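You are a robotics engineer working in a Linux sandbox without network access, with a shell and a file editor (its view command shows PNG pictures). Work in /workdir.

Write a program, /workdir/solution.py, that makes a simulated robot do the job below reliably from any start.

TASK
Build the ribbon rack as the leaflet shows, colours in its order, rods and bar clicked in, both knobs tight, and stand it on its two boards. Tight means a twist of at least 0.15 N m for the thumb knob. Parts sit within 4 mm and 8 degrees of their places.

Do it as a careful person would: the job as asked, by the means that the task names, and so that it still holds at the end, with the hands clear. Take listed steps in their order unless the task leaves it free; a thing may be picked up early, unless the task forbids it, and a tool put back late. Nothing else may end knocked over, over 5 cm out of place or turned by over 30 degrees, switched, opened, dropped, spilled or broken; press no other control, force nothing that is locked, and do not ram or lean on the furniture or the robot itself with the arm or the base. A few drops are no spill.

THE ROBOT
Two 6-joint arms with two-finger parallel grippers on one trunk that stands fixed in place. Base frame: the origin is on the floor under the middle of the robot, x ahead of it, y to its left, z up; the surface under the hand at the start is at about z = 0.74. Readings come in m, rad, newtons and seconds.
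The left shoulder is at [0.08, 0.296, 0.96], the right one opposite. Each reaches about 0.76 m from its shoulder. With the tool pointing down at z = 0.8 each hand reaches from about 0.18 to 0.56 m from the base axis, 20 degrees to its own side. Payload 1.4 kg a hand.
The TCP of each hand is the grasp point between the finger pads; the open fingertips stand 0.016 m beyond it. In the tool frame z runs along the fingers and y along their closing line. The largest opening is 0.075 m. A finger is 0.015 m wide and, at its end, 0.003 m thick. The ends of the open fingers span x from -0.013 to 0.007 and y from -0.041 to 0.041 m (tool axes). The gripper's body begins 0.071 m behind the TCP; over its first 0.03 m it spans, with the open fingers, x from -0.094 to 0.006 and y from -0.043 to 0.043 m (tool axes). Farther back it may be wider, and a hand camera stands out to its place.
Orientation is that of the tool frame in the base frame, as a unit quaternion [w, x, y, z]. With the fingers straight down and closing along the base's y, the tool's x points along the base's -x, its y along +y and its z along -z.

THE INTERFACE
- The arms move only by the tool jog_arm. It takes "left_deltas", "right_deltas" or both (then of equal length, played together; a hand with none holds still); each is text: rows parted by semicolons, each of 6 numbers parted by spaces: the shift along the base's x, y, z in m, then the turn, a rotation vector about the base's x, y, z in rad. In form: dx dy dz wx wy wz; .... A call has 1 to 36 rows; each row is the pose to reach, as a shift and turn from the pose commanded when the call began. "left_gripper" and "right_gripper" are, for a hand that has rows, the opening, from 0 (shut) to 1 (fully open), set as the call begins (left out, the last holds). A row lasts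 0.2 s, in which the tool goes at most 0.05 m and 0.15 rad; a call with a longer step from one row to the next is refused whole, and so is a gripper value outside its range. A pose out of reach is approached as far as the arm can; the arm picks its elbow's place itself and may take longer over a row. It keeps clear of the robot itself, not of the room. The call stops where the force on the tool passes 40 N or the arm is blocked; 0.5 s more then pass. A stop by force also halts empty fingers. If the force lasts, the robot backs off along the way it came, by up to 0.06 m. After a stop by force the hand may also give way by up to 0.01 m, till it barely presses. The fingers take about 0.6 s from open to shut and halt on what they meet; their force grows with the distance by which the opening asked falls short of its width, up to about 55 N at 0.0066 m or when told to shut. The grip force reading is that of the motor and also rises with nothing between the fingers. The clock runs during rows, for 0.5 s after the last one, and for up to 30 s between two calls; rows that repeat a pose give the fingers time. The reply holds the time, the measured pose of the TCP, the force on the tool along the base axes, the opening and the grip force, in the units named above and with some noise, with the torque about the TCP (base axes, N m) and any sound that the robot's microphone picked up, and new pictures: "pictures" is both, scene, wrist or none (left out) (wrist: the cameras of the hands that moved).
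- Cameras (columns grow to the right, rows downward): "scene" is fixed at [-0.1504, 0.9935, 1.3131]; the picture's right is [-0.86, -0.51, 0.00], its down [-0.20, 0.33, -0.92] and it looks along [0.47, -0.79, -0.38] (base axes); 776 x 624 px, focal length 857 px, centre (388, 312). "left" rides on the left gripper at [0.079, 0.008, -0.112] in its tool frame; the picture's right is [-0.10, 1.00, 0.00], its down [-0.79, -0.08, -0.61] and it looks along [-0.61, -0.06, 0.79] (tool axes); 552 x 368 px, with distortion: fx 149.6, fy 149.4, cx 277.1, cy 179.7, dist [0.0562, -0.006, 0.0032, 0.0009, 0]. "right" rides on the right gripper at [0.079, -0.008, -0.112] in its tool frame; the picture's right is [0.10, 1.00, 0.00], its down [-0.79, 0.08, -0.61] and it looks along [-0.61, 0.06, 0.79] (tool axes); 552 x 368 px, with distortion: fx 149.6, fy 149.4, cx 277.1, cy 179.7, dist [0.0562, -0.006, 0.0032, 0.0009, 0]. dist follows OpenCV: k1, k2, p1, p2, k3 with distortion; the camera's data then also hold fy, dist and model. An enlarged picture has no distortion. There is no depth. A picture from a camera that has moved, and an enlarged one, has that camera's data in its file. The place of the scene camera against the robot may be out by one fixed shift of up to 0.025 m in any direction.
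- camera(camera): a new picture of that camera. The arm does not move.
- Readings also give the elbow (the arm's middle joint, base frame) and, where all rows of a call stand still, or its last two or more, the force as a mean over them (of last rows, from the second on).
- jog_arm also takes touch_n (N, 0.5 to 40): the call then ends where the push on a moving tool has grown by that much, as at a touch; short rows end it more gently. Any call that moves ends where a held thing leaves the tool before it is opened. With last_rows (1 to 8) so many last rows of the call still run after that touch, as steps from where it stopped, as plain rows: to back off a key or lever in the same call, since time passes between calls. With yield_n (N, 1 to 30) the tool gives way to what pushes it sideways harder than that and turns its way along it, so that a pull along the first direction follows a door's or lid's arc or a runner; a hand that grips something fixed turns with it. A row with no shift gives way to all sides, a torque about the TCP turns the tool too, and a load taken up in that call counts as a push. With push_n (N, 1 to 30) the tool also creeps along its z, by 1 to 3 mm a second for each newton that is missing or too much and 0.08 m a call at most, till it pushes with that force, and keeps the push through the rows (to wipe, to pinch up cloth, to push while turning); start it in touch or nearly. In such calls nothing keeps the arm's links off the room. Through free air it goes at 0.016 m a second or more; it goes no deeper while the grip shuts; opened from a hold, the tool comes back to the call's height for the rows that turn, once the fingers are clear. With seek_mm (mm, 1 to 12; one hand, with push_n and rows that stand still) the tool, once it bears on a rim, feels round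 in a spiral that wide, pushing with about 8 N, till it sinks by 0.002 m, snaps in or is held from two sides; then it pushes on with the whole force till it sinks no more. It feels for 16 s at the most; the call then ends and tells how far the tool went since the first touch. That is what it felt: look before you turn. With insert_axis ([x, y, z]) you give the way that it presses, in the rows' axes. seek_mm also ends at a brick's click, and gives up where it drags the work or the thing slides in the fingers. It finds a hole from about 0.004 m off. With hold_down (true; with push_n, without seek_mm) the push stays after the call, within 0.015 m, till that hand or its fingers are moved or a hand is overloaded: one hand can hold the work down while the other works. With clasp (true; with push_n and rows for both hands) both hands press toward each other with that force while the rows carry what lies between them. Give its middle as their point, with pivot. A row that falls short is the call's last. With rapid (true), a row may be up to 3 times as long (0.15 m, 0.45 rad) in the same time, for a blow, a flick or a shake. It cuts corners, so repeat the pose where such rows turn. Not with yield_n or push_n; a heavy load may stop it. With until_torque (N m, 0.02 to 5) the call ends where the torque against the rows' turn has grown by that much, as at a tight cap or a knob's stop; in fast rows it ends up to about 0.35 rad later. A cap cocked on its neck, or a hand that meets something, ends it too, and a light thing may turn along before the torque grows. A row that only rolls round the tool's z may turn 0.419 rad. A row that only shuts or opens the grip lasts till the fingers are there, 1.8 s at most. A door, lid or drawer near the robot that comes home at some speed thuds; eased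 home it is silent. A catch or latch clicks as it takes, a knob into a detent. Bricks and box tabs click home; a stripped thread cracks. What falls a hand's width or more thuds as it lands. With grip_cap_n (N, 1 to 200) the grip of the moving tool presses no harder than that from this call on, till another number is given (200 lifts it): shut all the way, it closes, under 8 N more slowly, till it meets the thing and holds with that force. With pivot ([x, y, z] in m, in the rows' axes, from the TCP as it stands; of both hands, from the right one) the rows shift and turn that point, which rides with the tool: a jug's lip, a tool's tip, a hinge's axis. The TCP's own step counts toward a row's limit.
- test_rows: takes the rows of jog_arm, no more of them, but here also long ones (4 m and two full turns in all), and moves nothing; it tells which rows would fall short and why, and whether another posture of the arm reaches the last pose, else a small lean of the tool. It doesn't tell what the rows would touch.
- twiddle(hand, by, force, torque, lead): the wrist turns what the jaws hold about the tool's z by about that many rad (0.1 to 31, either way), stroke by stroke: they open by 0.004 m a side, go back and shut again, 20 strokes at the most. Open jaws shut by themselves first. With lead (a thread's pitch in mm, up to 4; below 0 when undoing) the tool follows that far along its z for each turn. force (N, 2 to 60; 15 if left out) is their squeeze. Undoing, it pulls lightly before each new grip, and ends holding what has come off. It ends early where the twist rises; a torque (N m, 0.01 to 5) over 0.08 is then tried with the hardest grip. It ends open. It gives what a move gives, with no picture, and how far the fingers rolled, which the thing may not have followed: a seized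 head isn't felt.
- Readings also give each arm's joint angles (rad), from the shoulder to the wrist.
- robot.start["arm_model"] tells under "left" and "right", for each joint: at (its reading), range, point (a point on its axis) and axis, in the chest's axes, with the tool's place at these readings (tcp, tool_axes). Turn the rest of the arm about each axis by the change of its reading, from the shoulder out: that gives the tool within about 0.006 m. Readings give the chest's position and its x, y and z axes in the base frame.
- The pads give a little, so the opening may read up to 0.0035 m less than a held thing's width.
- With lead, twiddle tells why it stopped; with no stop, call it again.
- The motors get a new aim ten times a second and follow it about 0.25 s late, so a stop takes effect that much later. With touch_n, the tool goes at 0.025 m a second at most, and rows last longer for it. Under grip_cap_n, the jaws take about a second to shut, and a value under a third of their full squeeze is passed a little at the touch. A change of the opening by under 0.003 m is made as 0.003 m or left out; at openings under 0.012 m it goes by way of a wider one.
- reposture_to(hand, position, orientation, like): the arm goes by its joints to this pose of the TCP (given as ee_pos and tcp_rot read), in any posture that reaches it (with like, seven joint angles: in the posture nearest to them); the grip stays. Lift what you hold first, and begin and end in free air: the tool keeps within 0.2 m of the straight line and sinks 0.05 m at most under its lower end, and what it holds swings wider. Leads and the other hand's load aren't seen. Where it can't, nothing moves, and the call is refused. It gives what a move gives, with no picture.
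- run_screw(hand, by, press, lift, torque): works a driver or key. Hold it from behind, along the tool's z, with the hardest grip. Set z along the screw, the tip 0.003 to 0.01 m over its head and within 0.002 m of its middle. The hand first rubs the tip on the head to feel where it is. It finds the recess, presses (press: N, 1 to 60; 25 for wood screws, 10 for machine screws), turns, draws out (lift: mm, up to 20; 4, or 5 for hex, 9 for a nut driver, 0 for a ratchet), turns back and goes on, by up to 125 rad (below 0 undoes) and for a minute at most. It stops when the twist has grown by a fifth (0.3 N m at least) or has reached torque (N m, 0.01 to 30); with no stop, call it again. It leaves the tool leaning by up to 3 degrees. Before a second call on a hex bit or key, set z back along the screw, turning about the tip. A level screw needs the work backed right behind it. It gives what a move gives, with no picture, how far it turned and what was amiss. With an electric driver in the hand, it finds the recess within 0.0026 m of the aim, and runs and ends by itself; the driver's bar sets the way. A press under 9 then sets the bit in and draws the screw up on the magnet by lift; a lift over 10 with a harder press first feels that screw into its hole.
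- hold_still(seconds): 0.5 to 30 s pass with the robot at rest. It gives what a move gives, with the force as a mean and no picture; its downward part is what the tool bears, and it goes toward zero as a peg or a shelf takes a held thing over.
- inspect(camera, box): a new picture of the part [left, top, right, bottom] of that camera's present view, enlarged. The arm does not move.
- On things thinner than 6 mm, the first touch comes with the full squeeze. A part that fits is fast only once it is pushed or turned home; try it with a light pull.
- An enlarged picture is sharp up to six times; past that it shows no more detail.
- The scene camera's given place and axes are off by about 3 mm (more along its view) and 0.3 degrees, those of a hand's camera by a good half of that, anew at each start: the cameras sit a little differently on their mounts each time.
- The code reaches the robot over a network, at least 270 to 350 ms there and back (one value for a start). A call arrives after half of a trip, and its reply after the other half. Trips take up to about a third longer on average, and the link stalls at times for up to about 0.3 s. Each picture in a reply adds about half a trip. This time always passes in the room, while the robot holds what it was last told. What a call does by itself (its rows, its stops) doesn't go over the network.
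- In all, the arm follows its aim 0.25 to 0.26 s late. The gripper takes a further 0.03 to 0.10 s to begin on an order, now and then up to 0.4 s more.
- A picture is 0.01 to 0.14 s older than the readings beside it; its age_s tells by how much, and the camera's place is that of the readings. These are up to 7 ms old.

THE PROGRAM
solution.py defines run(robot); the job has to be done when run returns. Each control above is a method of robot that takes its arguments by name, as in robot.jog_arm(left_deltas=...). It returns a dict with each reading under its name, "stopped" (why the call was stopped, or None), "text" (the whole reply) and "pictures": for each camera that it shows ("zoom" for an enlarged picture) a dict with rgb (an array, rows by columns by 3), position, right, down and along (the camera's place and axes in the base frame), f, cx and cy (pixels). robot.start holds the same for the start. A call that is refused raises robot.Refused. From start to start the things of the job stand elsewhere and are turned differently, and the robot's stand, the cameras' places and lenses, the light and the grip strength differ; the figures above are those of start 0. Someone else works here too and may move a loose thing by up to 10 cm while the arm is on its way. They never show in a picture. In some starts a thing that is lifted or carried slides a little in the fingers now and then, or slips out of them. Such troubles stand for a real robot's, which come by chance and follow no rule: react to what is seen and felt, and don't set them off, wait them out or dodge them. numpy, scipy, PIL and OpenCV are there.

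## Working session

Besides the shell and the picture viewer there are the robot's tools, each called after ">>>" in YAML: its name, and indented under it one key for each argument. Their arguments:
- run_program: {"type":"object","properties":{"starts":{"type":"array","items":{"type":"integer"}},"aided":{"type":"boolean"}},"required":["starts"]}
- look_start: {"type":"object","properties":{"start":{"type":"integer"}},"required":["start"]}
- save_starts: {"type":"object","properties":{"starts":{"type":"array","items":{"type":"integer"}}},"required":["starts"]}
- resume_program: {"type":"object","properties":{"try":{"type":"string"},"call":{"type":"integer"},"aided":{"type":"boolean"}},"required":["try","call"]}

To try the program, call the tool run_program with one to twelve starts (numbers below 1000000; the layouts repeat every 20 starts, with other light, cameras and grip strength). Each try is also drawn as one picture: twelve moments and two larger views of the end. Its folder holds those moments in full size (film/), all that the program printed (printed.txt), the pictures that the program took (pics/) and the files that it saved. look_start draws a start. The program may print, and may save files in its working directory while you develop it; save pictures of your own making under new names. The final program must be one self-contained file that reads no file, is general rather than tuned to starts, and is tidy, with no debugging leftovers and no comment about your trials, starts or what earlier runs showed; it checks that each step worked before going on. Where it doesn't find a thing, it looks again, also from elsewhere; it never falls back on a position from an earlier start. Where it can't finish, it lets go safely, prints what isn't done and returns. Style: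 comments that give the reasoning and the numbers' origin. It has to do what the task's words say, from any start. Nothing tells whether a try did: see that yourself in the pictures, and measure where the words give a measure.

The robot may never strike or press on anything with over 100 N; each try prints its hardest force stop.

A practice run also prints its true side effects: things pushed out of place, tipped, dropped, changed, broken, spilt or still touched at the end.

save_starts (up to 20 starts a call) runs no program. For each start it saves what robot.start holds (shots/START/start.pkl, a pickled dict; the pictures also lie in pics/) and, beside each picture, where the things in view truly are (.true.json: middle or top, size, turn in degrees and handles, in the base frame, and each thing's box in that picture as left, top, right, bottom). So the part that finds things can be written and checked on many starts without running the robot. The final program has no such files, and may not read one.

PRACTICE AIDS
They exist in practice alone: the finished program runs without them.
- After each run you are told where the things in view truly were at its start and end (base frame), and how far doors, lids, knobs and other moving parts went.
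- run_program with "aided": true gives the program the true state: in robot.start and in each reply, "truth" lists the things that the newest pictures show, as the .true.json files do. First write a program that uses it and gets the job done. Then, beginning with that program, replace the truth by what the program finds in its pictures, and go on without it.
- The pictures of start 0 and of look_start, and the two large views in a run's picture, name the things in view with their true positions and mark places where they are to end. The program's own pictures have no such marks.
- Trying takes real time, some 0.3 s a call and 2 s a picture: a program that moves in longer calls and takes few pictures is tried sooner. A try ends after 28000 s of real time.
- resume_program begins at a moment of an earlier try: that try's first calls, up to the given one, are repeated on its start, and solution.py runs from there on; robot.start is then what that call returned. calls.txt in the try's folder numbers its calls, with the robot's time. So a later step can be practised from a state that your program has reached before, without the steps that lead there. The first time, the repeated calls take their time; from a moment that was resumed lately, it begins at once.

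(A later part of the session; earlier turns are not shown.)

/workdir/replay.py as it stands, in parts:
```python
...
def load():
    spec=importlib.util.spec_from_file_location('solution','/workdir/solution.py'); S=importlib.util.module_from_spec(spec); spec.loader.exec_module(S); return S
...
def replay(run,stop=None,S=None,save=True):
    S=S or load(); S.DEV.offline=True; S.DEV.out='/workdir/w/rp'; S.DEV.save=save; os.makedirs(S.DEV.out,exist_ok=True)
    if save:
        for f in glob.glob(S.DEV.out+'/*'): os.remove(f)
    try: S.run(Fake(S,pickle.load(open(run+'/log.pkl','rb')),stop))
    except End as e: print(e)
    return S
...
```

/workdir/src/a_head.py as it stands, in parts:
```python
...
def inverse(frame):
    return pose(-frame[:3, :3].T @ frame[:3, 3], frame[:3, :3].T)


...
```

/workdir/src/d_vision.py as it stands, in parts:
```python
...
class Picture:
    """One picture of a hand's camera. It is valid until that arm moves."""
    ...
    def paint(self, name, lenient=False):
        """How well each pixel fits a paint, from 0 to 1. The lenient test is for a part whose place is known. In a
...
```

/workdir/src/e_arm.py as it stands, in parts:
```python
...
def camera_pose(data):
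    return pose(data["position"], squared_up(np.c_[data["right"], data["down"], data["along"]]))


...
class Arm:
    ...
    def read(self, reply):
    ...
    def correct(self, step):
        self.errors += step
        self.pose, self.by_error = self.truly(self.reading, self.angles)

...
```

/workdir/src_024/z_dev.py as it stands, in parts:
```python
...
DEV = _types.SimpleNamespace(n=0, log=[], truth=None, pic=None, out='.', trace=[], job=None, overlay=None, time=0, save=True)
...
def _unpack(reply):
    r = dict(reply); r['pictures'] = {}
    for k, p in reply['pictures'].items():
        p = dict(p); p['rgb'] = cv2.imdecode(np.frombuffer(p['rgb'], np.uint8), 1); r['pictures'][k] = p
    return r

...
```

>>> run_program:
  starts: [15,17,19]
  aided: true

```text
start 15: the program ran to its end; ended at 674 s after 304 calls; force stops 0; side effects: none; picture: runs/026_start15/film.png
truly, at the start (base frame, m): rack end board middle [0.404, -0.039, 0.747], turned 79.0 degrees; closing board middle [0.348, -0.168, 0.751], turned -88.0 degrees; ribbon roll middle [0.356, 0.222, 0.753], turned -83.0 degrees; ribbon roll middle [0.508, 0.326, 0.755], turned -83.0 degrees; ribbon roll middle [0.264, 0.296, 0.756], turned -83.0 degrees; ribbon roll middle [0.437, 0.233, 0.757], turned -83.0 degrees; ribbon roll middle [0.345, 0.306, 0.757], turned -83.0 degrees; ribbon roll middle [0.274, 0.212, 0.756], turned -83.0 degrees; ribbon roll middle [0.427, 0.316, 0.755], turned -83.0 degrees; ribbon roll middle [0.518, 0.243, 0.753], turned -83.0 degrees; reel rod middle [0.495, -0.199, 0.81], turned -88.0 degrees; thumb knob middle [0.321, -0.24, 0.751], turned -129.0 degrees; reel rod middle [0.497, -0.254, 0.81], turned -88.0 degrees; thumb knob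 middle [0.358, -0.369, 0.747], turned 111.0 degrees; guide bar middle [0.493, -0.144, 0.804], turned -88.0 degrees; reel tray middle [0.391, 0.269, 0.745], turned -83.0 degrees
truly, at the end (base frame, m): rack end board middle [0.323, 0.11, 0.747], turned -130.0 degrees; closing board middle [0.348, -0.168, 0.751], turned -88.0 degrees; ribbon roll middle [0.35, 0.236, 0.753], turned -86.0 degrees; ribbon roll middle [0.507, 0.332, 0.755], turned -86.0 degrees; ribbon roll middle [0.262, 0.313, 0.756], turned -86.0 degrees; ribbon roll middle [0.432, 0.242, 0.757], turned -86.0 degrees; ribbon roll middle [0.344, 0.32, 0.757], turned -86.0 degrees; ribbon roll middle [0.269, 0.23, 0.756], turned -86.0 degrees; ribbon roll middle [0.426, 0.326, 0.755], turned -86.0 degrees; ribbon roll middle [0.514, 0.248, 0.753], turned -86.0 degrees; reel rod middle [0.351, 0.037, 0.804], turned -60.0 degrees; thumb knob middle [0.321, -0.24, 0.751], turned -129.0 degrees; reel rod middle [0.313, 0.122, 0.807], turned -19.0 degrees; thumb knob middle [0.358, -0.369, 0.747], turned 111.0 degrees; guide bar middle [0.277, 0.04, 0.745], turned -63.0 degrees; reel tray middle [0.388, 0.281, 0.745], turned -86.0 degrees
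drop guide bar [351. -69. 777.]
While clicking the guide bar into the bar hole: the right arm was stopped: dropped.
While clicking the guide bar into the bar hole: the guide bar did not find its hole.
While clicking the guide bar into the bar hole: the guide bar lies oddly in the fingers.
While clicking the guide bar into the bar hole: the guide bar lies oddly in the fingers.
While clicking the guide bar into the bar hole: the guide bar lies oddly in the fingers.
While clicking the guide bar into the bar hole: the guide bar lies oddly in the fingers.
While clicking the guide bar into the bar hole: the guide bar lies oddly in the fingers.
While clicking the guide bar into the bar hole: the guide bar lies oddly in the fingers.
TROUBLE clicking the guide bar into the bar hole failed again and again
drop rod [ 389. -115.  780.]
While clicking the rod into the middle hole: the right arm was stopped: dropped.
While clicking the rod into the middle hole: the rod lies oddly in the fingers.
While clicking the rod into the middle hole: the rod lies oddly in the fingers.
While clicking the rod into the middle hole: the rod lies oddly in the fingers.
While clicking the rod into the middle hole: the rod lies oddly in the fingers.
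While clicking the rod into the middle hole: the teal board is not where it was.
drop rod [439. -86. 782.]
While clicking the rod into the far hole: the right arm was stopped: dropped.
While clicking the rod into the far hole: the rod did not click in.
While clicking the rod into the far hole: there is no clear way for the arm.
While clicking the rod into the far hole: there is no clear way for the arm.
While clicking the rod into the far hole: there is no clear way for the arm.
While clicking the rod into the far hole: there is no clear way for the arm.
While clicking the rod into the far hole: there is no clear way for the arm.
While clicking the rod into the far hole: there is no clear way for the arm.
TROUBLE clicking the rod into the far hole failed again and again
calls 304 pics 131 cpu 27

start 17: the program ran to its end; ended at 730 s after 366 calls; force stops 0; side effects: none; picture: runs/026_start17/film.png
truly, at the start (base frame, m): rack end board middle [0.42, 0.005, 0.747], turned -1.0 degrees; closing board middle [0.361, -0.218, 0.751], turned -90.0 degrees; ribbon roll middle [0.361, 0.175, 0.753], turned -87.0 degrees; ribbon roll middle [0.52, 0.267, 0.755], turned -87.0 degrees; ribbon roll middle [0.275, 0.255, 0.756], turned -87.0 degrees; ribbon roll middle [0.442, 0.18, 0.757], turned -87.0 degrees; ribbon roll middle [0.356, 0.259, 0.757], turned -87.0 degrees; ribbon roll middle [0.279, 0.171, 0.756], turned -87.0 degrees; ribbon roll middle [0.438, 0.263, 0.755], turned -87.0 degrees; ribbon roll middle [0.524, 0.184, 0.753], turned -87.0 degrees; reel rod middle [0.507, -0.255, 0.81], turned -90.0 degrees; thumb knob middle [0.489, -0.392, 0.747], turned -138.0 degrees; reel rod middle [0.507, -0.31, 0.81], turned -90.0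 degrees; thumb knob middle [0.314, -0.276, 0.751], turned -29.0 degrees; guide bar middle [0.507, -0.2, 0.804], turned -90.0 degrees; rod tray middle [0.395, -0.255, 0.749], turned -90.0 degrees
truly, at the end (base frame, m): rack end board middle [0.329, 0.097, 0.747], turned -87.0 degrees; closing board middle [0.305, -0.107, 0.751], turned -55.0 degrees; ribbon roll middle [0.361, 0.176, 0.753], turned -87.0 degrees; ribbon roll middle [0.52, 0.268, 0.755], turned -87.0 degrees; ribbon roll middle [0.275, 0.256, 0.756], turned -87.0 degrees; ribbon roll middle [0.442, 0.18, 0.757], turned -87.0 degrees; ribbon roll middle [0.356, 0.26, 0.757], turned -87.0 degrees; ribbon roll middle [0.279, 0.172, 0.756], turned -87.0 degrees; ribbon roll middle [0.438, 0.264, 0.755], turned -87.0 degrees; ribbon roll middle [0.524, 0.184, 0.753], turned -87.0 degrees; reel rod middle [0.283, -0.008, 0.746], turned -24.0 degrees; thumb knob middle [0.489, -0.392, 0.747], turned -138.0 degrees; reel rod middle [0.379, 0.102, 0.807], turned -44.0 degrees; thumb knob middle [0.299, -0.181, 0.751], turned 6.0 degrees; guide bar middle [0.566, -0.128, 0.746], turned 39.0 degrees; thumb nut middle [0.507, 0.513, 0.75], turned -90.0 degrees
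drop guide bar [ 481. -189.  775.]
While clicking the guide bar into the bar hole: the guide bar is not in the fingers.
While clicking the guide bar into the bar hole: the guide bar cannot be taken to its place.
While clicking the guide bar into the bar hole: the guide bar cannot be taken to its place.
TROUBLE the guide bar is nowhere to be seen
drop rod [ 379. -100.  780.]
While clicking the rod into the middle hole: the right arm was stopped: dropped.
While clicking the rod into the middle hole: the rod lies oddly in the fingers.
While clicking the rod into the middle hole: the rod lies oddly in the fingers.
While clicking the rod into the middle hole: the rod lies oddly in the fingers.
While clicking the rod into the middle hole: the rod lies oddly in the fingers.
While clicking the rod into the middle hole: the rod lies oddly in the fingers.
While clicking the rod into the middle hole: the rod lies oddly in the fingers.
While clicking the rod into the middle hole: the rod lies oddly in the fingers.
TROUBLE clicking the rod into the middle hole failed again and again
drop rod [ 536. -285.  775.]
While clicking the rod into the far hole: the right arm was stopped: dropped.
While clicking the rod into the far hole: the teal board is not where it was.
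While clicking the rod into the far hole: the rod did not find its hole.
While clicking the rod into the far hole: the rod did not find its hole.
calls 366 pics 188 cpu 48

start 19: the program ran to its end; ended at 571 s after 288 calls; force stops 0; side effects: none; picture: runs/026_start19/film.png
truly, at the start (base frame, m): rack end board middle [0.391, -0.009, 0.747], turned 35.0 degrees; closing board middle [0.312, -0.179, 0.751], turned -93.0 degrees; ribbon roll middle [0.306, 0.17, 0.753], turned -91.0 degrees; ribbon roll middle [0.472, 0.25, 0.755], turned -91.0 degrees; ribbon roll middle [0.226, 0.256, 0.756], turned -91.0 degrees; ribbon roll middle [0.388, 0.168, 0.757], turned -91.0 degrees; ribbon roll middle [0.308, 0.254, 0.757], turned -91.0 degrees; ribbon roll middle [0.224, 0.172, 0.756], turned -91.0 degrees; ribbon roll middle [0.39, 0.252, 0.755], turned -91.0 degrees; ribbon roll middle [0.47, 0.166, 0.753], turned -91.0 degrees; reel rod middle [0.456, -0.224, 0.81], turned -93.0 degrees; thumb knob middle [0.237, -0.412, 0.747], turned -69.0 degrees; reel rod middle [0.453, -0.279, 0.81], turned -93.0 degrees; thumb knob middle [0.316, -0.369, 0.747], turned 11.0 degrees; guide bar middle [0.459, -0.169, 0.804], turned -93.0 degrees; reel tray middle [0.348, 0.211, 0.745], turned -91.0 degrees
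truly, at the end (base frame, m): rack end board middle [0.318, -0.015, 0.747], turned -90.0 degrees; closing board middle [0.312, -0.179, 0.751], turned -93.0 degrees; ribbon roll middle [0.306, 0.17, 0.753], turned -91.0 degrees; ribbon roll middle [0.472, 0.25, 0.755], turned -91.0 degrees; ribbon roll middle [0.226, 0.256, 0.756], turned -91.0 degrees; ribbon roll middle [0.388, 0.168, 0.757], turned -91.0 degrees; ribbon roll middle [0.308, 0.254, 0.757], turned -91.0 degrees; ribbon roll middle [0.224, 0.172, 0.756], turned -91.0 degrees; ribbon roll middle [0.39, 0.252, 0.755], turned -91.0 degrees; ribbon roll middle [0.47, 0.166, 0.753], turned -91.0 degrees; reel rod middle [0.368, -0.012, 0.807], turned -62.0 degrees; thumb knob middle [0.237, -0.412, 0.747], turned -69.0 degrees; reel rod middle [0.31, -0.104, 0.753], turned -20.0 degrees; thumb knob middle [0.316, -0.369, 0.747], turned 11.0 degrees; guide bar middle [0.25, -0.013, 0.8], turned -116.0 degrees; thumb nut middle [0.457, 0.513, 0.75], turned -90.0 degrees
drop guide bar [349. -83. 777.]
While clicking the guide bar into the bar hole: the guide bar is not in the fingers.
While clicking the guide bar into the bar hole: the guide bar cannot be taken to its place.
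While clicking the guide bar into the bar hole: the guide bar cannot be taken to its place.
While clicking the guide bar into the bar hole: the guide bar cannot be taken to its place.
While clicking the guide bar into the bar hole: the guide bar cannot be taken to its place.
While clicking the guide bar into the bar hole: the guide bar cannot be taken to its place.
drop rod [342. -77. 801.]
While clicking the rod into the middle hole: the rod is not in the fingers.
While clicking the rod into the middle hole: the rod lies oddly in the fingers.
While clicking the rod into the middle hole: there is no clear way for the arm.
While clicking the rod into the middle hole: there is no clear way for the arm.
While clicking the rod into the middle hole: there is no clear way for the arm.
While clicking the rod into the middle hole: there is no clear way for the arm.
While clicking the rod into the middle hole: there is no clear way for the arm.
While clicking the rod into the middle hole: there is no clear way for the arm.
TROUBLE clicking the rod into the middle hole failed again and again
calls 288 pics 166 cpu 56
```

```bash
cd /workdir && cat tr.sh; grep -n "DROP\|MISHAP\|=====\|choose\|] find\|TROUBLE" runs/026_start19/trace.txt | cut -c1-140 | awk -F'choose' '{ if (NF>1) {c++; if (c<=4) print} else {if (c>4) print "  ... " c " chooses"; c=0; print}}'
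```

```text
#!/bin/bash
# tr.sh run from to : compact trace
awk -v a=$2 -v b=$3 '{n=substr($1,2,length($1)-2)+0; if(n>=a && n<=b) print}' runs/$1/trace.txt | grep -v '  took' | sed -E "s/ +/ /g; s/\{'(left|right)_gripper': /{g /; s/jog_ //" | cut -c1-${4:-150}
1:[0] ===== finding_the_parts t 0 cpu 0
46:[26] ===== laying_the_teal_board t 6 cpu 4
47:[26] choose teal board 5.49 right [394.  -7. 760.] yaw 125 pitch -0
71:[44] ===== clicking_the_guide_bar_into_the_bar_hole t 67 cpu 5
72:[44] choose guide bar 6.74 right [ 461. -161.  824.] yaw -30 pitch 22
85:[53] DROP guide bar [348.5 -83.3 777.3] yaw 47.0 tilt 3.8
89:[56] MISHAP the guide bar is not in the fingers
90:[56] find guide bar
117:[73] choose guide bar -inf
118:[73] choose guide bar -inf
119:[73] MISHAP the guide bar cannot be taken to its place
120:[73] find guide bar
161:[101] choose guide bar -inf
162:[101] choose guide bar -inf
163:[101] MISHAP the guide bar cannot be taken to its place
164:[101] find guide bar
181:[112] choose guide bar -inf
182:[112] choose guide bar -inf
183:[112] MISHAP the guide bar cannot be taken to its place
184:[112] find guide bar
216:[134] choose guide bar -inf
217:[134] choose guide bar -inf
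218:[134] MISHAP the guide bar cannot be taken to its place
219:[134] find guide bar
230:[140] choose guide bar -inf
231:[140] choose guide bar -inf
232:[140] MISHAP the guide bar cannot be taken to its place
233:[140] find guide bar
255:[155] choose guide bar -inf left [452. -80. 762.] yaw -148 pitch -27
256:[155] choose guide bar 4.77 right [449. -82. 760.] yaw 32 pitch 20
257:[155] choose guide bar 5.22 right [451. -81. 761.] yaw 32 pitch 5
258:[155] choose guide bar 4.53 right [403. -75. 760.] yaw 0 pitch -16
  ... 7 chooses
338:[204] ===== clicking_the_rod_into_the_middle_hole t 358 cpu 44
339:[204] choose rod 6.60 right [ 455. -272.  824.] yaw -0 pitch 32
354:[215] DROP rod [342.4 -76.5 801.2] yaw 44.3 tilt 1.4
358:[218] MISHAP the rod is not in the fingers
359:[218] find rod
372:[227] choose rod 6.09 right [328. -77. 766.] yaw 76 pitch -23
388:[240] MISHAP the rod lies oddly in the fingers
390:[241] MISHAP there is no clear way for the arm
391:[241] MISHAP there is no clear way for the arm
392:[241] MISHAP there is no clear way for the arm
393:[241] MISHAP there is no clear way for the arm
394:[241] MISHAP there is no clear way for the arm
395:[241] MISHAP there is no clear way for the arm
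396:[241] TROUBLE clicking the rod into the middle hole failed again and again
397:[241] ===== clicking_the_rod_into_the_far_hole t 445 cpu 53
398:[241] choose rod 6.66 right [ 456. -220.  824.] yaw 15 pitch 32
471:[281] ===== end t 545 cpu 55
```

View /workdir/runs/026_start19/film.png

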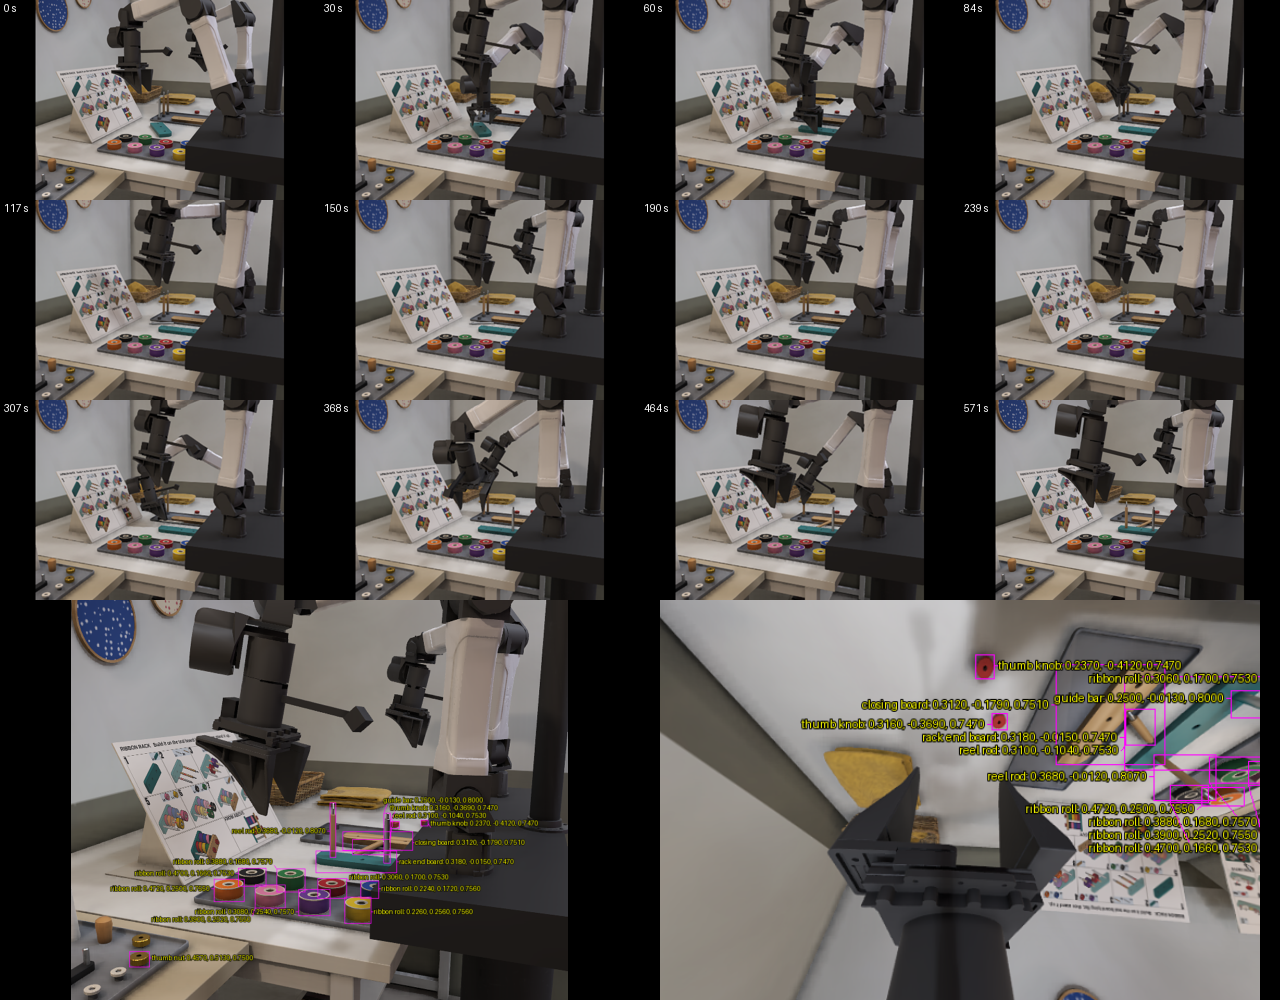

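```bash
cd /workdir && ./tr.sh 026_start19 56 75 130; ./tr.sh 026_start19 218 243 170
```

```text
[56] ~ r 1r [0. 0. 0.] 0.0° {g 0.0} -> [343.5 -90.6 845.7] F [ 1. -1. -1.] w 0.0 t97 
[56] MISHAP the guide bar is not in the fingers
[56] find guide bar
[57] ~ r 16r [ -47.6 -138.2 141.1] 19.0° -> [ 295.3 -227.5 986.7] F [-1. 1. 0.] w 0.0 t101 
[59] match guide bar q 0.57 n 111 s 1.1 mm [38.1 5.3 1.6] deg [-3.2 -0. -6.3] f 910
[59] match guide bar q 0.43 n 115 s 0.5 mm [-19.4 1.4 -1.5] deg [ 0.6 0. -0.1] f 910
[60] match guide bar q 0.64 n 122 s 1.9 mm [46.6 -3.1 -1.8] deg [ -8.3 -1.4 -15.7] f 920
[60] match guide bar q 0.69 n 114 s 2.4 mm [ 52.4 -30.8 -12.1] deg [ -2.1 -0.2 -12.5] f 920
[61] match guide bar q 0.52 n 197 s 2.2 mm [-1.3 5.3 -8. ] deg [ -0.1 -10.3 -12.2] f 492
[61] match guide bar q 0.68 n 184 s 0.7 mm [-3. 0.5 -1.5] deg [-0. -3.6 -4.4] f 492
[62] match guide bar q 0.67 n 13 s 0.2 mm [-3.4 3.3 -0.1] deg [-0.1 -0.6 2.3] f 899
[62] match guide bar unseen 5
[62] match guide bar unseen 0
[63] ~ l 10r [-0.4 -9.3 2.2] 3.3° -> [298.5 211.4 991.2] F [-0. 0. 0.] w 75.1 t108 
[65] match guide bar q 0.53 n 107 s 1.2 mm [-10.3 4.5 0.5] deg [ 4.7 5.2 -0.1] f 926
[66] match guide bar q 0.44 n 112 s 1.0 mm [11.6 5.8 -1.3] deg [ 5.3 -0. 2.2] f 919
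[66] match guide bar q 0.51 n 120 s 2.1 mm [ 18.8 3. -12.5] deg [-0.3 0. -3.2] f 919
[67] match guide bar q 0.60 n 57 s 1.9 mm [ 6.6 -10. -3.8] deg [-9.4 -5.4 -0. ] f 931
[68] match guide bar q 0.59 n 151 s 2.3 mm [ 14.4 -18.6 -7.2] deg [ 0. 11. -16.9] f 706
[68] match guide bar q 0.65 n 173 s 0.9 mm [-1.4 13.1 1.6] deg [-0. -4.4 4.6] f 706
[69] ~ r 16r [ 83.9 168.5 2.4] 1.1° -> [379.4 -60. 991.2] F [-1. -0. 0.] w 0.0 t117 
[71] match guide bar q 0.66 n 161 s 2.5 mm [-11.1 -9.2 6.3] deg [-6.8 11.7 -4.4] f 731
[71] match guide bar q 0.63 n 164 s 1.4 mm [-16. -15.7 -4.9] deg [-2.9 5.1 -1.1] f 731
[72] match guide bar q 0.53 n 137 s 2.4 mm [ 9.1 -0.4 -9.3] deg [ -1.9 -10.9 7.6] f 633
[72] match guide bar q 0.64 n 136 s 3.3 mm [ 18. -6.4 -17.5] deg [-1.6 -9.4 6.6] f 633
[72] match guide bar q 0.57 n 80 s 1.7 mm [-4.4 -4.5 -3.8] deg [-7.3 -6.2 -0. ] f 633
[73] match guide bar q 0.58 n 136 s 1.3 mm [-5.5 17.2 -2.7] deg [ -6.2 -1.1 -16.8] f 909
[73] match guide bar q 0.72 n 130 s 2.1 mm [ 19.7 14.1 -10.7] deg [ 5.4 1. -7.1] f 909
[73] choose guide bar -inf
[73] choose guide bar -inf
[73] MISHAP the guide bar cannot be taken to its place
[73] find guide bar
[74] ~ r 16r [ -83.6 -168.1 -2.6] 1.2° -> [ 297.2 -226.3 988.1] F [ 0. 0. -2.] w 0.0 t125 
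[218] ~ r 1r [0. 0. 0.] 0.0° {g 0.0} -> [337.2 -87.8 864.5] F [-0. -0. 0.] w 0.0 t399 
[218] MISHAP the rod is not in the fingers
[218] find rod
[219] ~ r 16r [ -39.6 -140.8 124.6] 48.1° -> [ 296.4 -227.3 986.8] F [0. 0. 0.] w 0.0 t403 
[221] match rod q 0.67 n 225 s 1.4 mm [-2.3 -8.7 4. ] deg [-6.6 2.4 -4.1] f 913
[221] match rod q 0.64 n 212 s 1.9 mm [-6.6 -4.4 10.2] deg [-4.8 1.8 -3.9] f 913
[222] match rod q 0.21 n 160 s 1.4 mm [12.4 0.9 -3. ] deg [ 1.3 -7.4 -7.3] f 950
[222] match rod q 0.16 n 159 s 0.8 mm [ 7.3 -12.6 -0.6] deg [ 0.7 -4.3 -0.9] f 950
[223] match rod q 0.32 n 104 s 2.7 mm [-26.4 -13.2 -6.2] deg [-5.1 13.8 -0.3] f 945
[223] match rod q 0.00 n 133 s 0.2 mm [ 0. -0.2 -0.9] deg [-0.4 1. 1.5] f 945
[224] match rod q 0.22 n 187 s 0.9 mm [ -8.1 -15.3 -3.4] deg [-2.8 -1.8 -0. ] f 880
[225] ~ l 22r [-24.6 -54.1 79.2] 91.1° -> [300.8 209.6 991.3] F [ 1. -0. -0.] w 75.1 t412 
[227] match rod q 0.82 n 160 s 0.8 mm [ 0.8 -4.7 -0.5] deg [ 4.5 -1.6 5.5] f 763
[227] match rod q 0.71 n 234 s 1.4 mm [-5.7 -3.2 3.9] deg [-7.2 2.6 -2.3] f 763
[227] choose rod 6.09 right [328. -77. 766.] yaw 76 pitch -23
[228] ~ r 31r [ 32.6 144.3 -184.9] 82.7° {g 0.367} -> [329.9 -83.3 803.6] F [-1. 0. 0.] w 28.1 t421 
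[229] match rod q 0.28 n 141 s 5.2 mm [-4.2 -0.9 -6.4] deg [-3. 1. -3.3] f 421
[230] match rod q 0.78 n 150 s 5.9 mm [-16.1 1.5 4.3] deg [ -2.7 2. -11.4] f 396
[231] match rod q 0.78 n 132 s 3.1 mm [-17.3 -0.9 3.5] deg [ -2.2 1.7 -11.4] f 346
[232] ~ r 15r [-2.9 -5.1 -0.2] 11.7° -> [327.6 -88.5 803.9] F [ 1. -1. -2.] w 28.1 t427 
[233] ~ r 15r [ -0.7 0.5 -30.6] 0.2° {'touch_n': 6} -> [326.7 -88.7 772.9] F [-0. 1. -0.] w 28.1 t432 
[234] match rod q 0.60 n 167 s 2.9 mm [0.6 0.9 5. ] deg [-1.9 1. 0.1] f 361
[235] match rod q 0.65 n 139 s 2.8 mm [-2.6 -5.7 4. ] deg [-1.5 0.8 0.1] f 342
[236] ~ r 14r [-2.6 -4.6 2. ] 1.4° {'touch_n': 6} -> [324.2 -92.5 774.9] F [0. 0. 0.] w 28.1 t436 
[237] ~ r 1r [0. 0. 0.] 0.0° {g 0.0} -> [324.3 -92.6 774.9] F [1. 0. 0.] w 10.4 t438 
[238] ~ r 7r [ 0.4 -0.3 25. ] 0.1° -> [323.8 -93.5 797.3] F [ 1. 0. -1.] w 10.4 t440 
[239] match rod q 0.42 n 143 s 1.9 mm [-0.2 1.2 1.9] deg [-1.8 0.9 -0.5] f 355
[240] match rod q 0.49 n 121 s 2.1 mm [2.9 7.3 5.4] deg [-9.8 4.7 -0.3] f 331
[240] MISHAP the rod lies oddly in the fingers
[241] ~ l 16r [-13.6 227.8 -20.8] 2.8° {g 1.0} -> [285.6 437.2 970.8] F [ 0. -0. -0.] w 75.1 t445 
[241] MISHAP there is no clear way for the arm
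[241] MISHAP there is no clear way for the arm
[241] MISHAP there is no clear way for the arm
[241] MISHAP there is no clear way for the arm
[241] MISHAP there is no clear way for the arm
[241] MISHAP there is no clear way for the arm
[241] TROUBLE clicking the rod into the middle hole failed again and again
[241] ===== clicking_the_rod_into_the_far_hole t 445 cpu 53
[241] choose rod 6.66 right [ 456. -220. 824.] yaw 15 pitch 32
[242] ~ r 30r [ 127.2 -133.2 99.9] 76.4° {g 0.367} -> [ 450.9 -226.5 899.3] F [-0. -1. 0.] w 27.5 t456 
[243] match rod q 1.00 n 23 s 0.4 mm [-0.3 0.1 0.1] deg [ 0.1 0. -0. ] f 534
```

```bash
cd /workdir && cat w/pic.py | head -20; python w/pic.py 3 026_start19:58 026_start19:227v 026_start19:230v 026_start19:233v 026_start19:239v 026_start19:240v
```

```text
# pic.py cols run:n ... -> w/m.png (raw picture of call n from the log; with 'v' suffix the overlay)
import sys,pickle,cv2,numpy as np
logs={}; tiles=[]
for a in sys.argv[2:]:
    r,n=a.split(':')
    if n.endswith('v'): im=cv2.imread(f'/workdir/runs/{r}/v{int(n[:-1]):03d}.jpg')
    else:
        if r not in logs: logs[r]=pickle.load(open(f'/workdir/runs/{r}/log.pkl','rb'))
        im=cv2.imdecode(np.frombuffer(list(logs[r][int(n)][2]['pictures'].values())[0]['rgb'],np.uint8),1)[...,::-1].copy()
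    im=cv2.resize(im,(552,368)); cv2.putText(im,a,(2,14),0,.5,(0,255,255)); tiles.append(im)
k=int(sys.argv[1]); tiles+=[tiles[0]*0]*(-len(tiles)%k)
cv2.imwrite('/workdir/w/m.png',np.vstack([np.hstack(tiles[i:i+k]) for i in range(0,len(tiles),k)]))[ WARN:0@0.065] global loadsave.cpp:275 findDecoder imread_('/workdir/runs/026_start19/v233.jpg'): can't open/read file: check file path/integrity
Traceback (most recent call last):
  File "/workdir/w/pic.py", line 10, in <module>
    im=cv2.resize(im,(552,368)); cv2.putText(im,a,(2,14),0,.5,(0,255,255)); tiles.append(im)
cv2.error: OpenCV(4.12.0) /io/opencv/modules/imgproc/src/resize.cpp:4208: error: (-215:Assertion failed) !ssize.empty() in function 'resize'
```

```bash
cd /workdir && python w/pic.py 3 026_start19:58 026_start19:221v 026_start19:227v 026_start19:231v 026_start19:235v 026_start19:240v 026_start19:61v 026_start19:70 026_start19:73v
```

```text
(no output)
```

View /workdir/w/m.png

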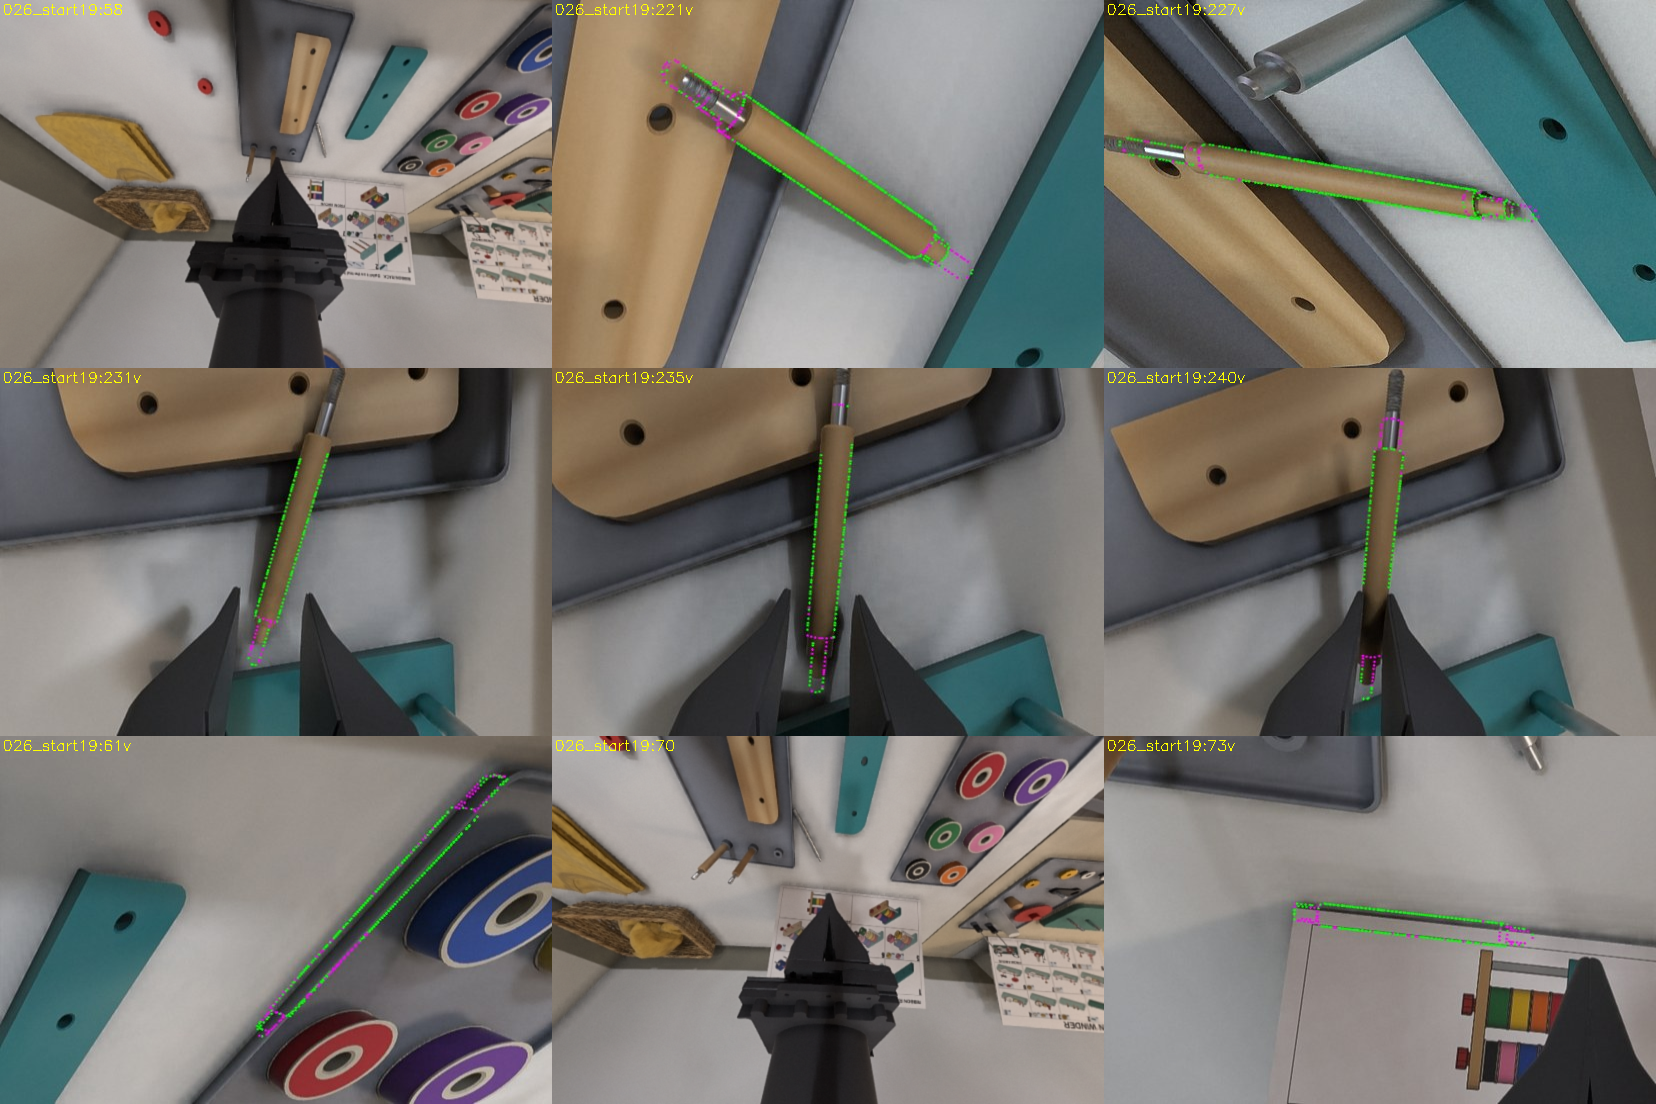

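```bash
cd /workdir && cat replay.py | head -60; cat > w/at.py <<'EOF'
# at(run, n): job as of the last checkpoint before call n, with the arms as at call n, and the picture of call n
import sys,pickle,glob,numpy as np,cv2
sys.path.insert(0,'/workdir'); sys.path.insert(0,'/workdir/w')
import replay
S=replay.load(); globals().update({k:v for k,v in vars(S).items() if not k.startswith('__')})
S.DEV.save=False
_logs={}
def log(run):
    if run not in _logs: _logs[run]=pickle.load(open(f'/workdir/runs/{run}/log.pkl','rb'))
    return _logs[run]
def at(run,n):
    L=log(run); cks=sorted((int(f.split('/ck')[1].split('_')[0]),f) for f in glob.glob(f'/workdir/runs/{run}/ck*.pkl'))
    k,f=[c for c in cks if c[0]<n][-1]; job=pickle.load(open(f,'rb'))[0]
    for name,kw,r in L[k+1:n]:
        if isinstance(r,dict) and 'left_ee_pos' in r:
            for arm in job.arms: arm.read(r)
    r=S._unpack(L[n][2]); arm=job.left if L[n][1]['camera']=='left' else job.right; data=list(r['pictures'].values())[0]
    arm.reading=camera_pose(data)@inverse(arm.mount); arm.correct(0)
    return job,arm,Picture(data,arm.camera,arm.gains),r.get('truth')
def overviews(run,a=0,b=10**6): return [i for i,l in enumerate(log(run)) if l[0]=='camera' and a<=i<=b]
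def sheet(tiles,k,name='/workdir/w/m.png'):
    tiles=list(tiles); tiles+=[tiles[0]*0]*(-len(tiles)%k)
    cv2.imwrite(name,np.vstack([np.hstack(tiles[i:i+k]) for i in range(0,len(tiles),k)])[...,::-1])
EOF
cd w; python - <<'EOF'
from at import *
for r in ('026_start15','026_start17','026_start19'): print(r,overviews(r))
EOF
cd ..; grep -n "DROP\|MISHAP\|=====\|] find\|TROUBLE" runs/026_start17/trace.txt | cut -c1-110 | head -12;  grep  "match guide bar" runs/026_start19/trace.txt | awk '$6>0.73' | cut -c1-110 | head -30
```

```text
import sys,pickle,os,glob,importlib.util
def load():
    spec=importlib.util.spec_from_file_location('solution','/workdir/solution.py'); S=importlib.util.module_from_spec(spec); spec.loader.exec_module(S); return S
class End(BaseException): pass
class Fake:
    class Refused(Exception): pass
    def __init__(s,S,log,stop=None): s.S=S; s.log=log; s.i=0; s.start=S._unpack(log[0][2]); s.stop=stop or len(log)-1
    def __getattr__(s,name):
        def call(**kw):
            s.i+=1
            if s.i>s.stop: raise End('end of log')
            if s.log[s.i][0]!=name: raise End('diverged at %d: %s vs %s'%(s.i,name,s.log[s.i][0]))
            r=s.log[s.i][2]
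            if isinstance(r,str): raise s.Refused(r)
            return s.S._unpack(r)
        return call
def replay(run,stop=None,S=None,save=True):
    S=S or load(); S.DEV.offline=True; S.DEV.out='/workdir/w/rp'; S.DEV.save=save; os.makedirs(S.DEV.out,exist_ok=True)
    if save:
        for f in glob.glob(S.DEV.out+'/*'): os.remove(f)
    try: S.run(Fake(S,pickle.load(open(run+'/log.pkl','rb')),stop))
    except End as e: print(e)
    return S
if __name__=='__main__': replay(sys.argv[1],int(sys.argv[2]) if len(sys.argv)>2 else None)
026_start15 [5, 16, 26, 29, 197]
026_start17 [5, 15, 26, 30, 33, 36, 74, 80, 86, 92, 98, 103, 109, 115, 122, 128, 134, 140, 147, 216]
026_start19 [5, 17, 58, 64, 70, 75, 81, 87, 94, 100, 103, 109, 114, 120, 126, 133, 136, 142, 148, 154, 220, 226]
1:[0] ===== finding_the_parts t 0 cpu 0
42:[24] find rod
51:[34] find guide bar
55:[37] ===== laying_the_teal_board t 38 cpu 5
81:[56] ===== clicking_the_guide_bar_into_the_bar_hole t 91 cpu 6
99:[69] DROP guide bar [ 481.2 -189.2  775.2] yaw 10.9 tilt 2.5
103:[72] MISHAP the guide bar is not in the fingers
104:[72] find guide bar
127:[84] MISHAP the guide bar cannot be taken to its place
128:[84] find guide bar
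159:[101] MISHAP the guide bar cannot be taken to its place
160:[101] find guide bar
[23]     match guide bar q 0.96 n 118 s 0.4 mm [ 0.4  0.1 -0.2] deg [ 0.   0.2 -0. ] f 903
[46]     match guide bar q 0.91 n 172 s 1.4 mm [ 0.3 -2.  -1. ] deg [-0.1 -0.1  0.1] f 683
[49]     match guide bar q 0.83 n 183 s 0.6 mm [ 0.7  0.4 -0.2] deg [ 0.   0.1 -0.1] f 508
[52]     match guide bar q 0.86 n 107 s 1.5 mm [ 1.3 -0.6 -0.9] deg [ 0.6  0.7 -0.1] f 475
[62]     match guide bar unseen 5
[79]     match guide bar q 0.94 n 14 s 0.4 mm [-2.4 -6.5  0.1] deg [-0.   1.  -8.1] f 899
[110]     match guide bar unseen 8
[110]     match guide bar unseen 5
[111]     match guide bar unseen 7
[111]     match guide bar unseen 3
[112]     match guide bar q 0.77 n 97 s 2.1 mm [ 35.2 -28.7  -5.2] deg [ 8.9  3.3 -6. ] f 906
[155]     match guide bar q 0.75 n 176 s 1.3 mm [-1.2  3.5 -5.2] deg [ 3.4 -4.  -7.5] f 727
[163]     match guide bar q 0.88 n 150 s 3.9 mm [0.2 1.5 3.6] deg [-2.2  4.3 -1.1] f 356
[165]     match guide bar q 0.89 n 152 s 1.8 mm [-0.1 -0.3  1.7] deg [0.  1.3 0.2] f 367
[175]     match guide bar q 0.74 n 185 s 5.8 mm [-2.4  1.3  4.5] deg [-0.1  0.3 -1.6] f 413
[176]     match guide bar q 0.83 n 171 s 2.8 mm [-2.5  1.4  3.7] deg [-0.1 -0.  -1.6] f 388
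[179]     match guide bar q 0.75 n 189 s 1.2 mm [-0.   0.5  0.8] deg [-0.  -0.1 -0.1] f 370
[183]     match guide bar q 0.85 n 143 s 0.7 mm [-0.1 -0.3 -0.5] deg [-0.   0.9  0.4] f 366
[187]     match guide bar q 0.80 n 144 s 0.2 mm [-0.1 -0.1 -0. ] deg [0.1 0.2 0. ] f 368
[191]     match guide bar q 0.84 n 77 s 2.5 mm [-1.8  1.6 -0.9] deg [ 0.4 -0.2 -0.4] f 570
[193]     match guide bar q 0.74 n 91 s 1.9 mm [-0.3  0.1 -0.1] deg [-0.1  0.   0. ] f 243
[194]     match guide bar q 0.79 n 81 s 1.9 mm [-0.1  0.2 -0.5] deg [-0.  -0.1  0. ] f 570
[195]     match guide bar q 0.88 n 92 s 1.6 mm [-0.2  0.  -0. ] deg [-0.1  0.1  0. ] f 243
[204]     match guide bar q 0.81 n 161 s 1.7 mm [ 1.1 -1.  -0. ] deg [-0.  -0.2  0.7] f 372
```

```bash
cd /workdir/w; python - <<'EOF'
from at import *
T=[]
for r,n in (('026_start17',74),('026_start17',80),('026_start17',86),('026_start19',58),('026_start19',64),('026_start19',70)):
    job,arm,pic,tr=at(r,n)
    im=np.clip(pic.rgb,0,255).astype(np.uint8); m=pic.paint('metal')>.5
    o=im.copy(); o[m]=(255,0,255)
    T+=[cv2.resize(x[:230,110:460],None,fx=1.5,fy=1.5,interpolation=cv2.INTER_CUBIC) for x in (im,o)]
sheet(T,4)
EOF
```

```text
(no output)
```

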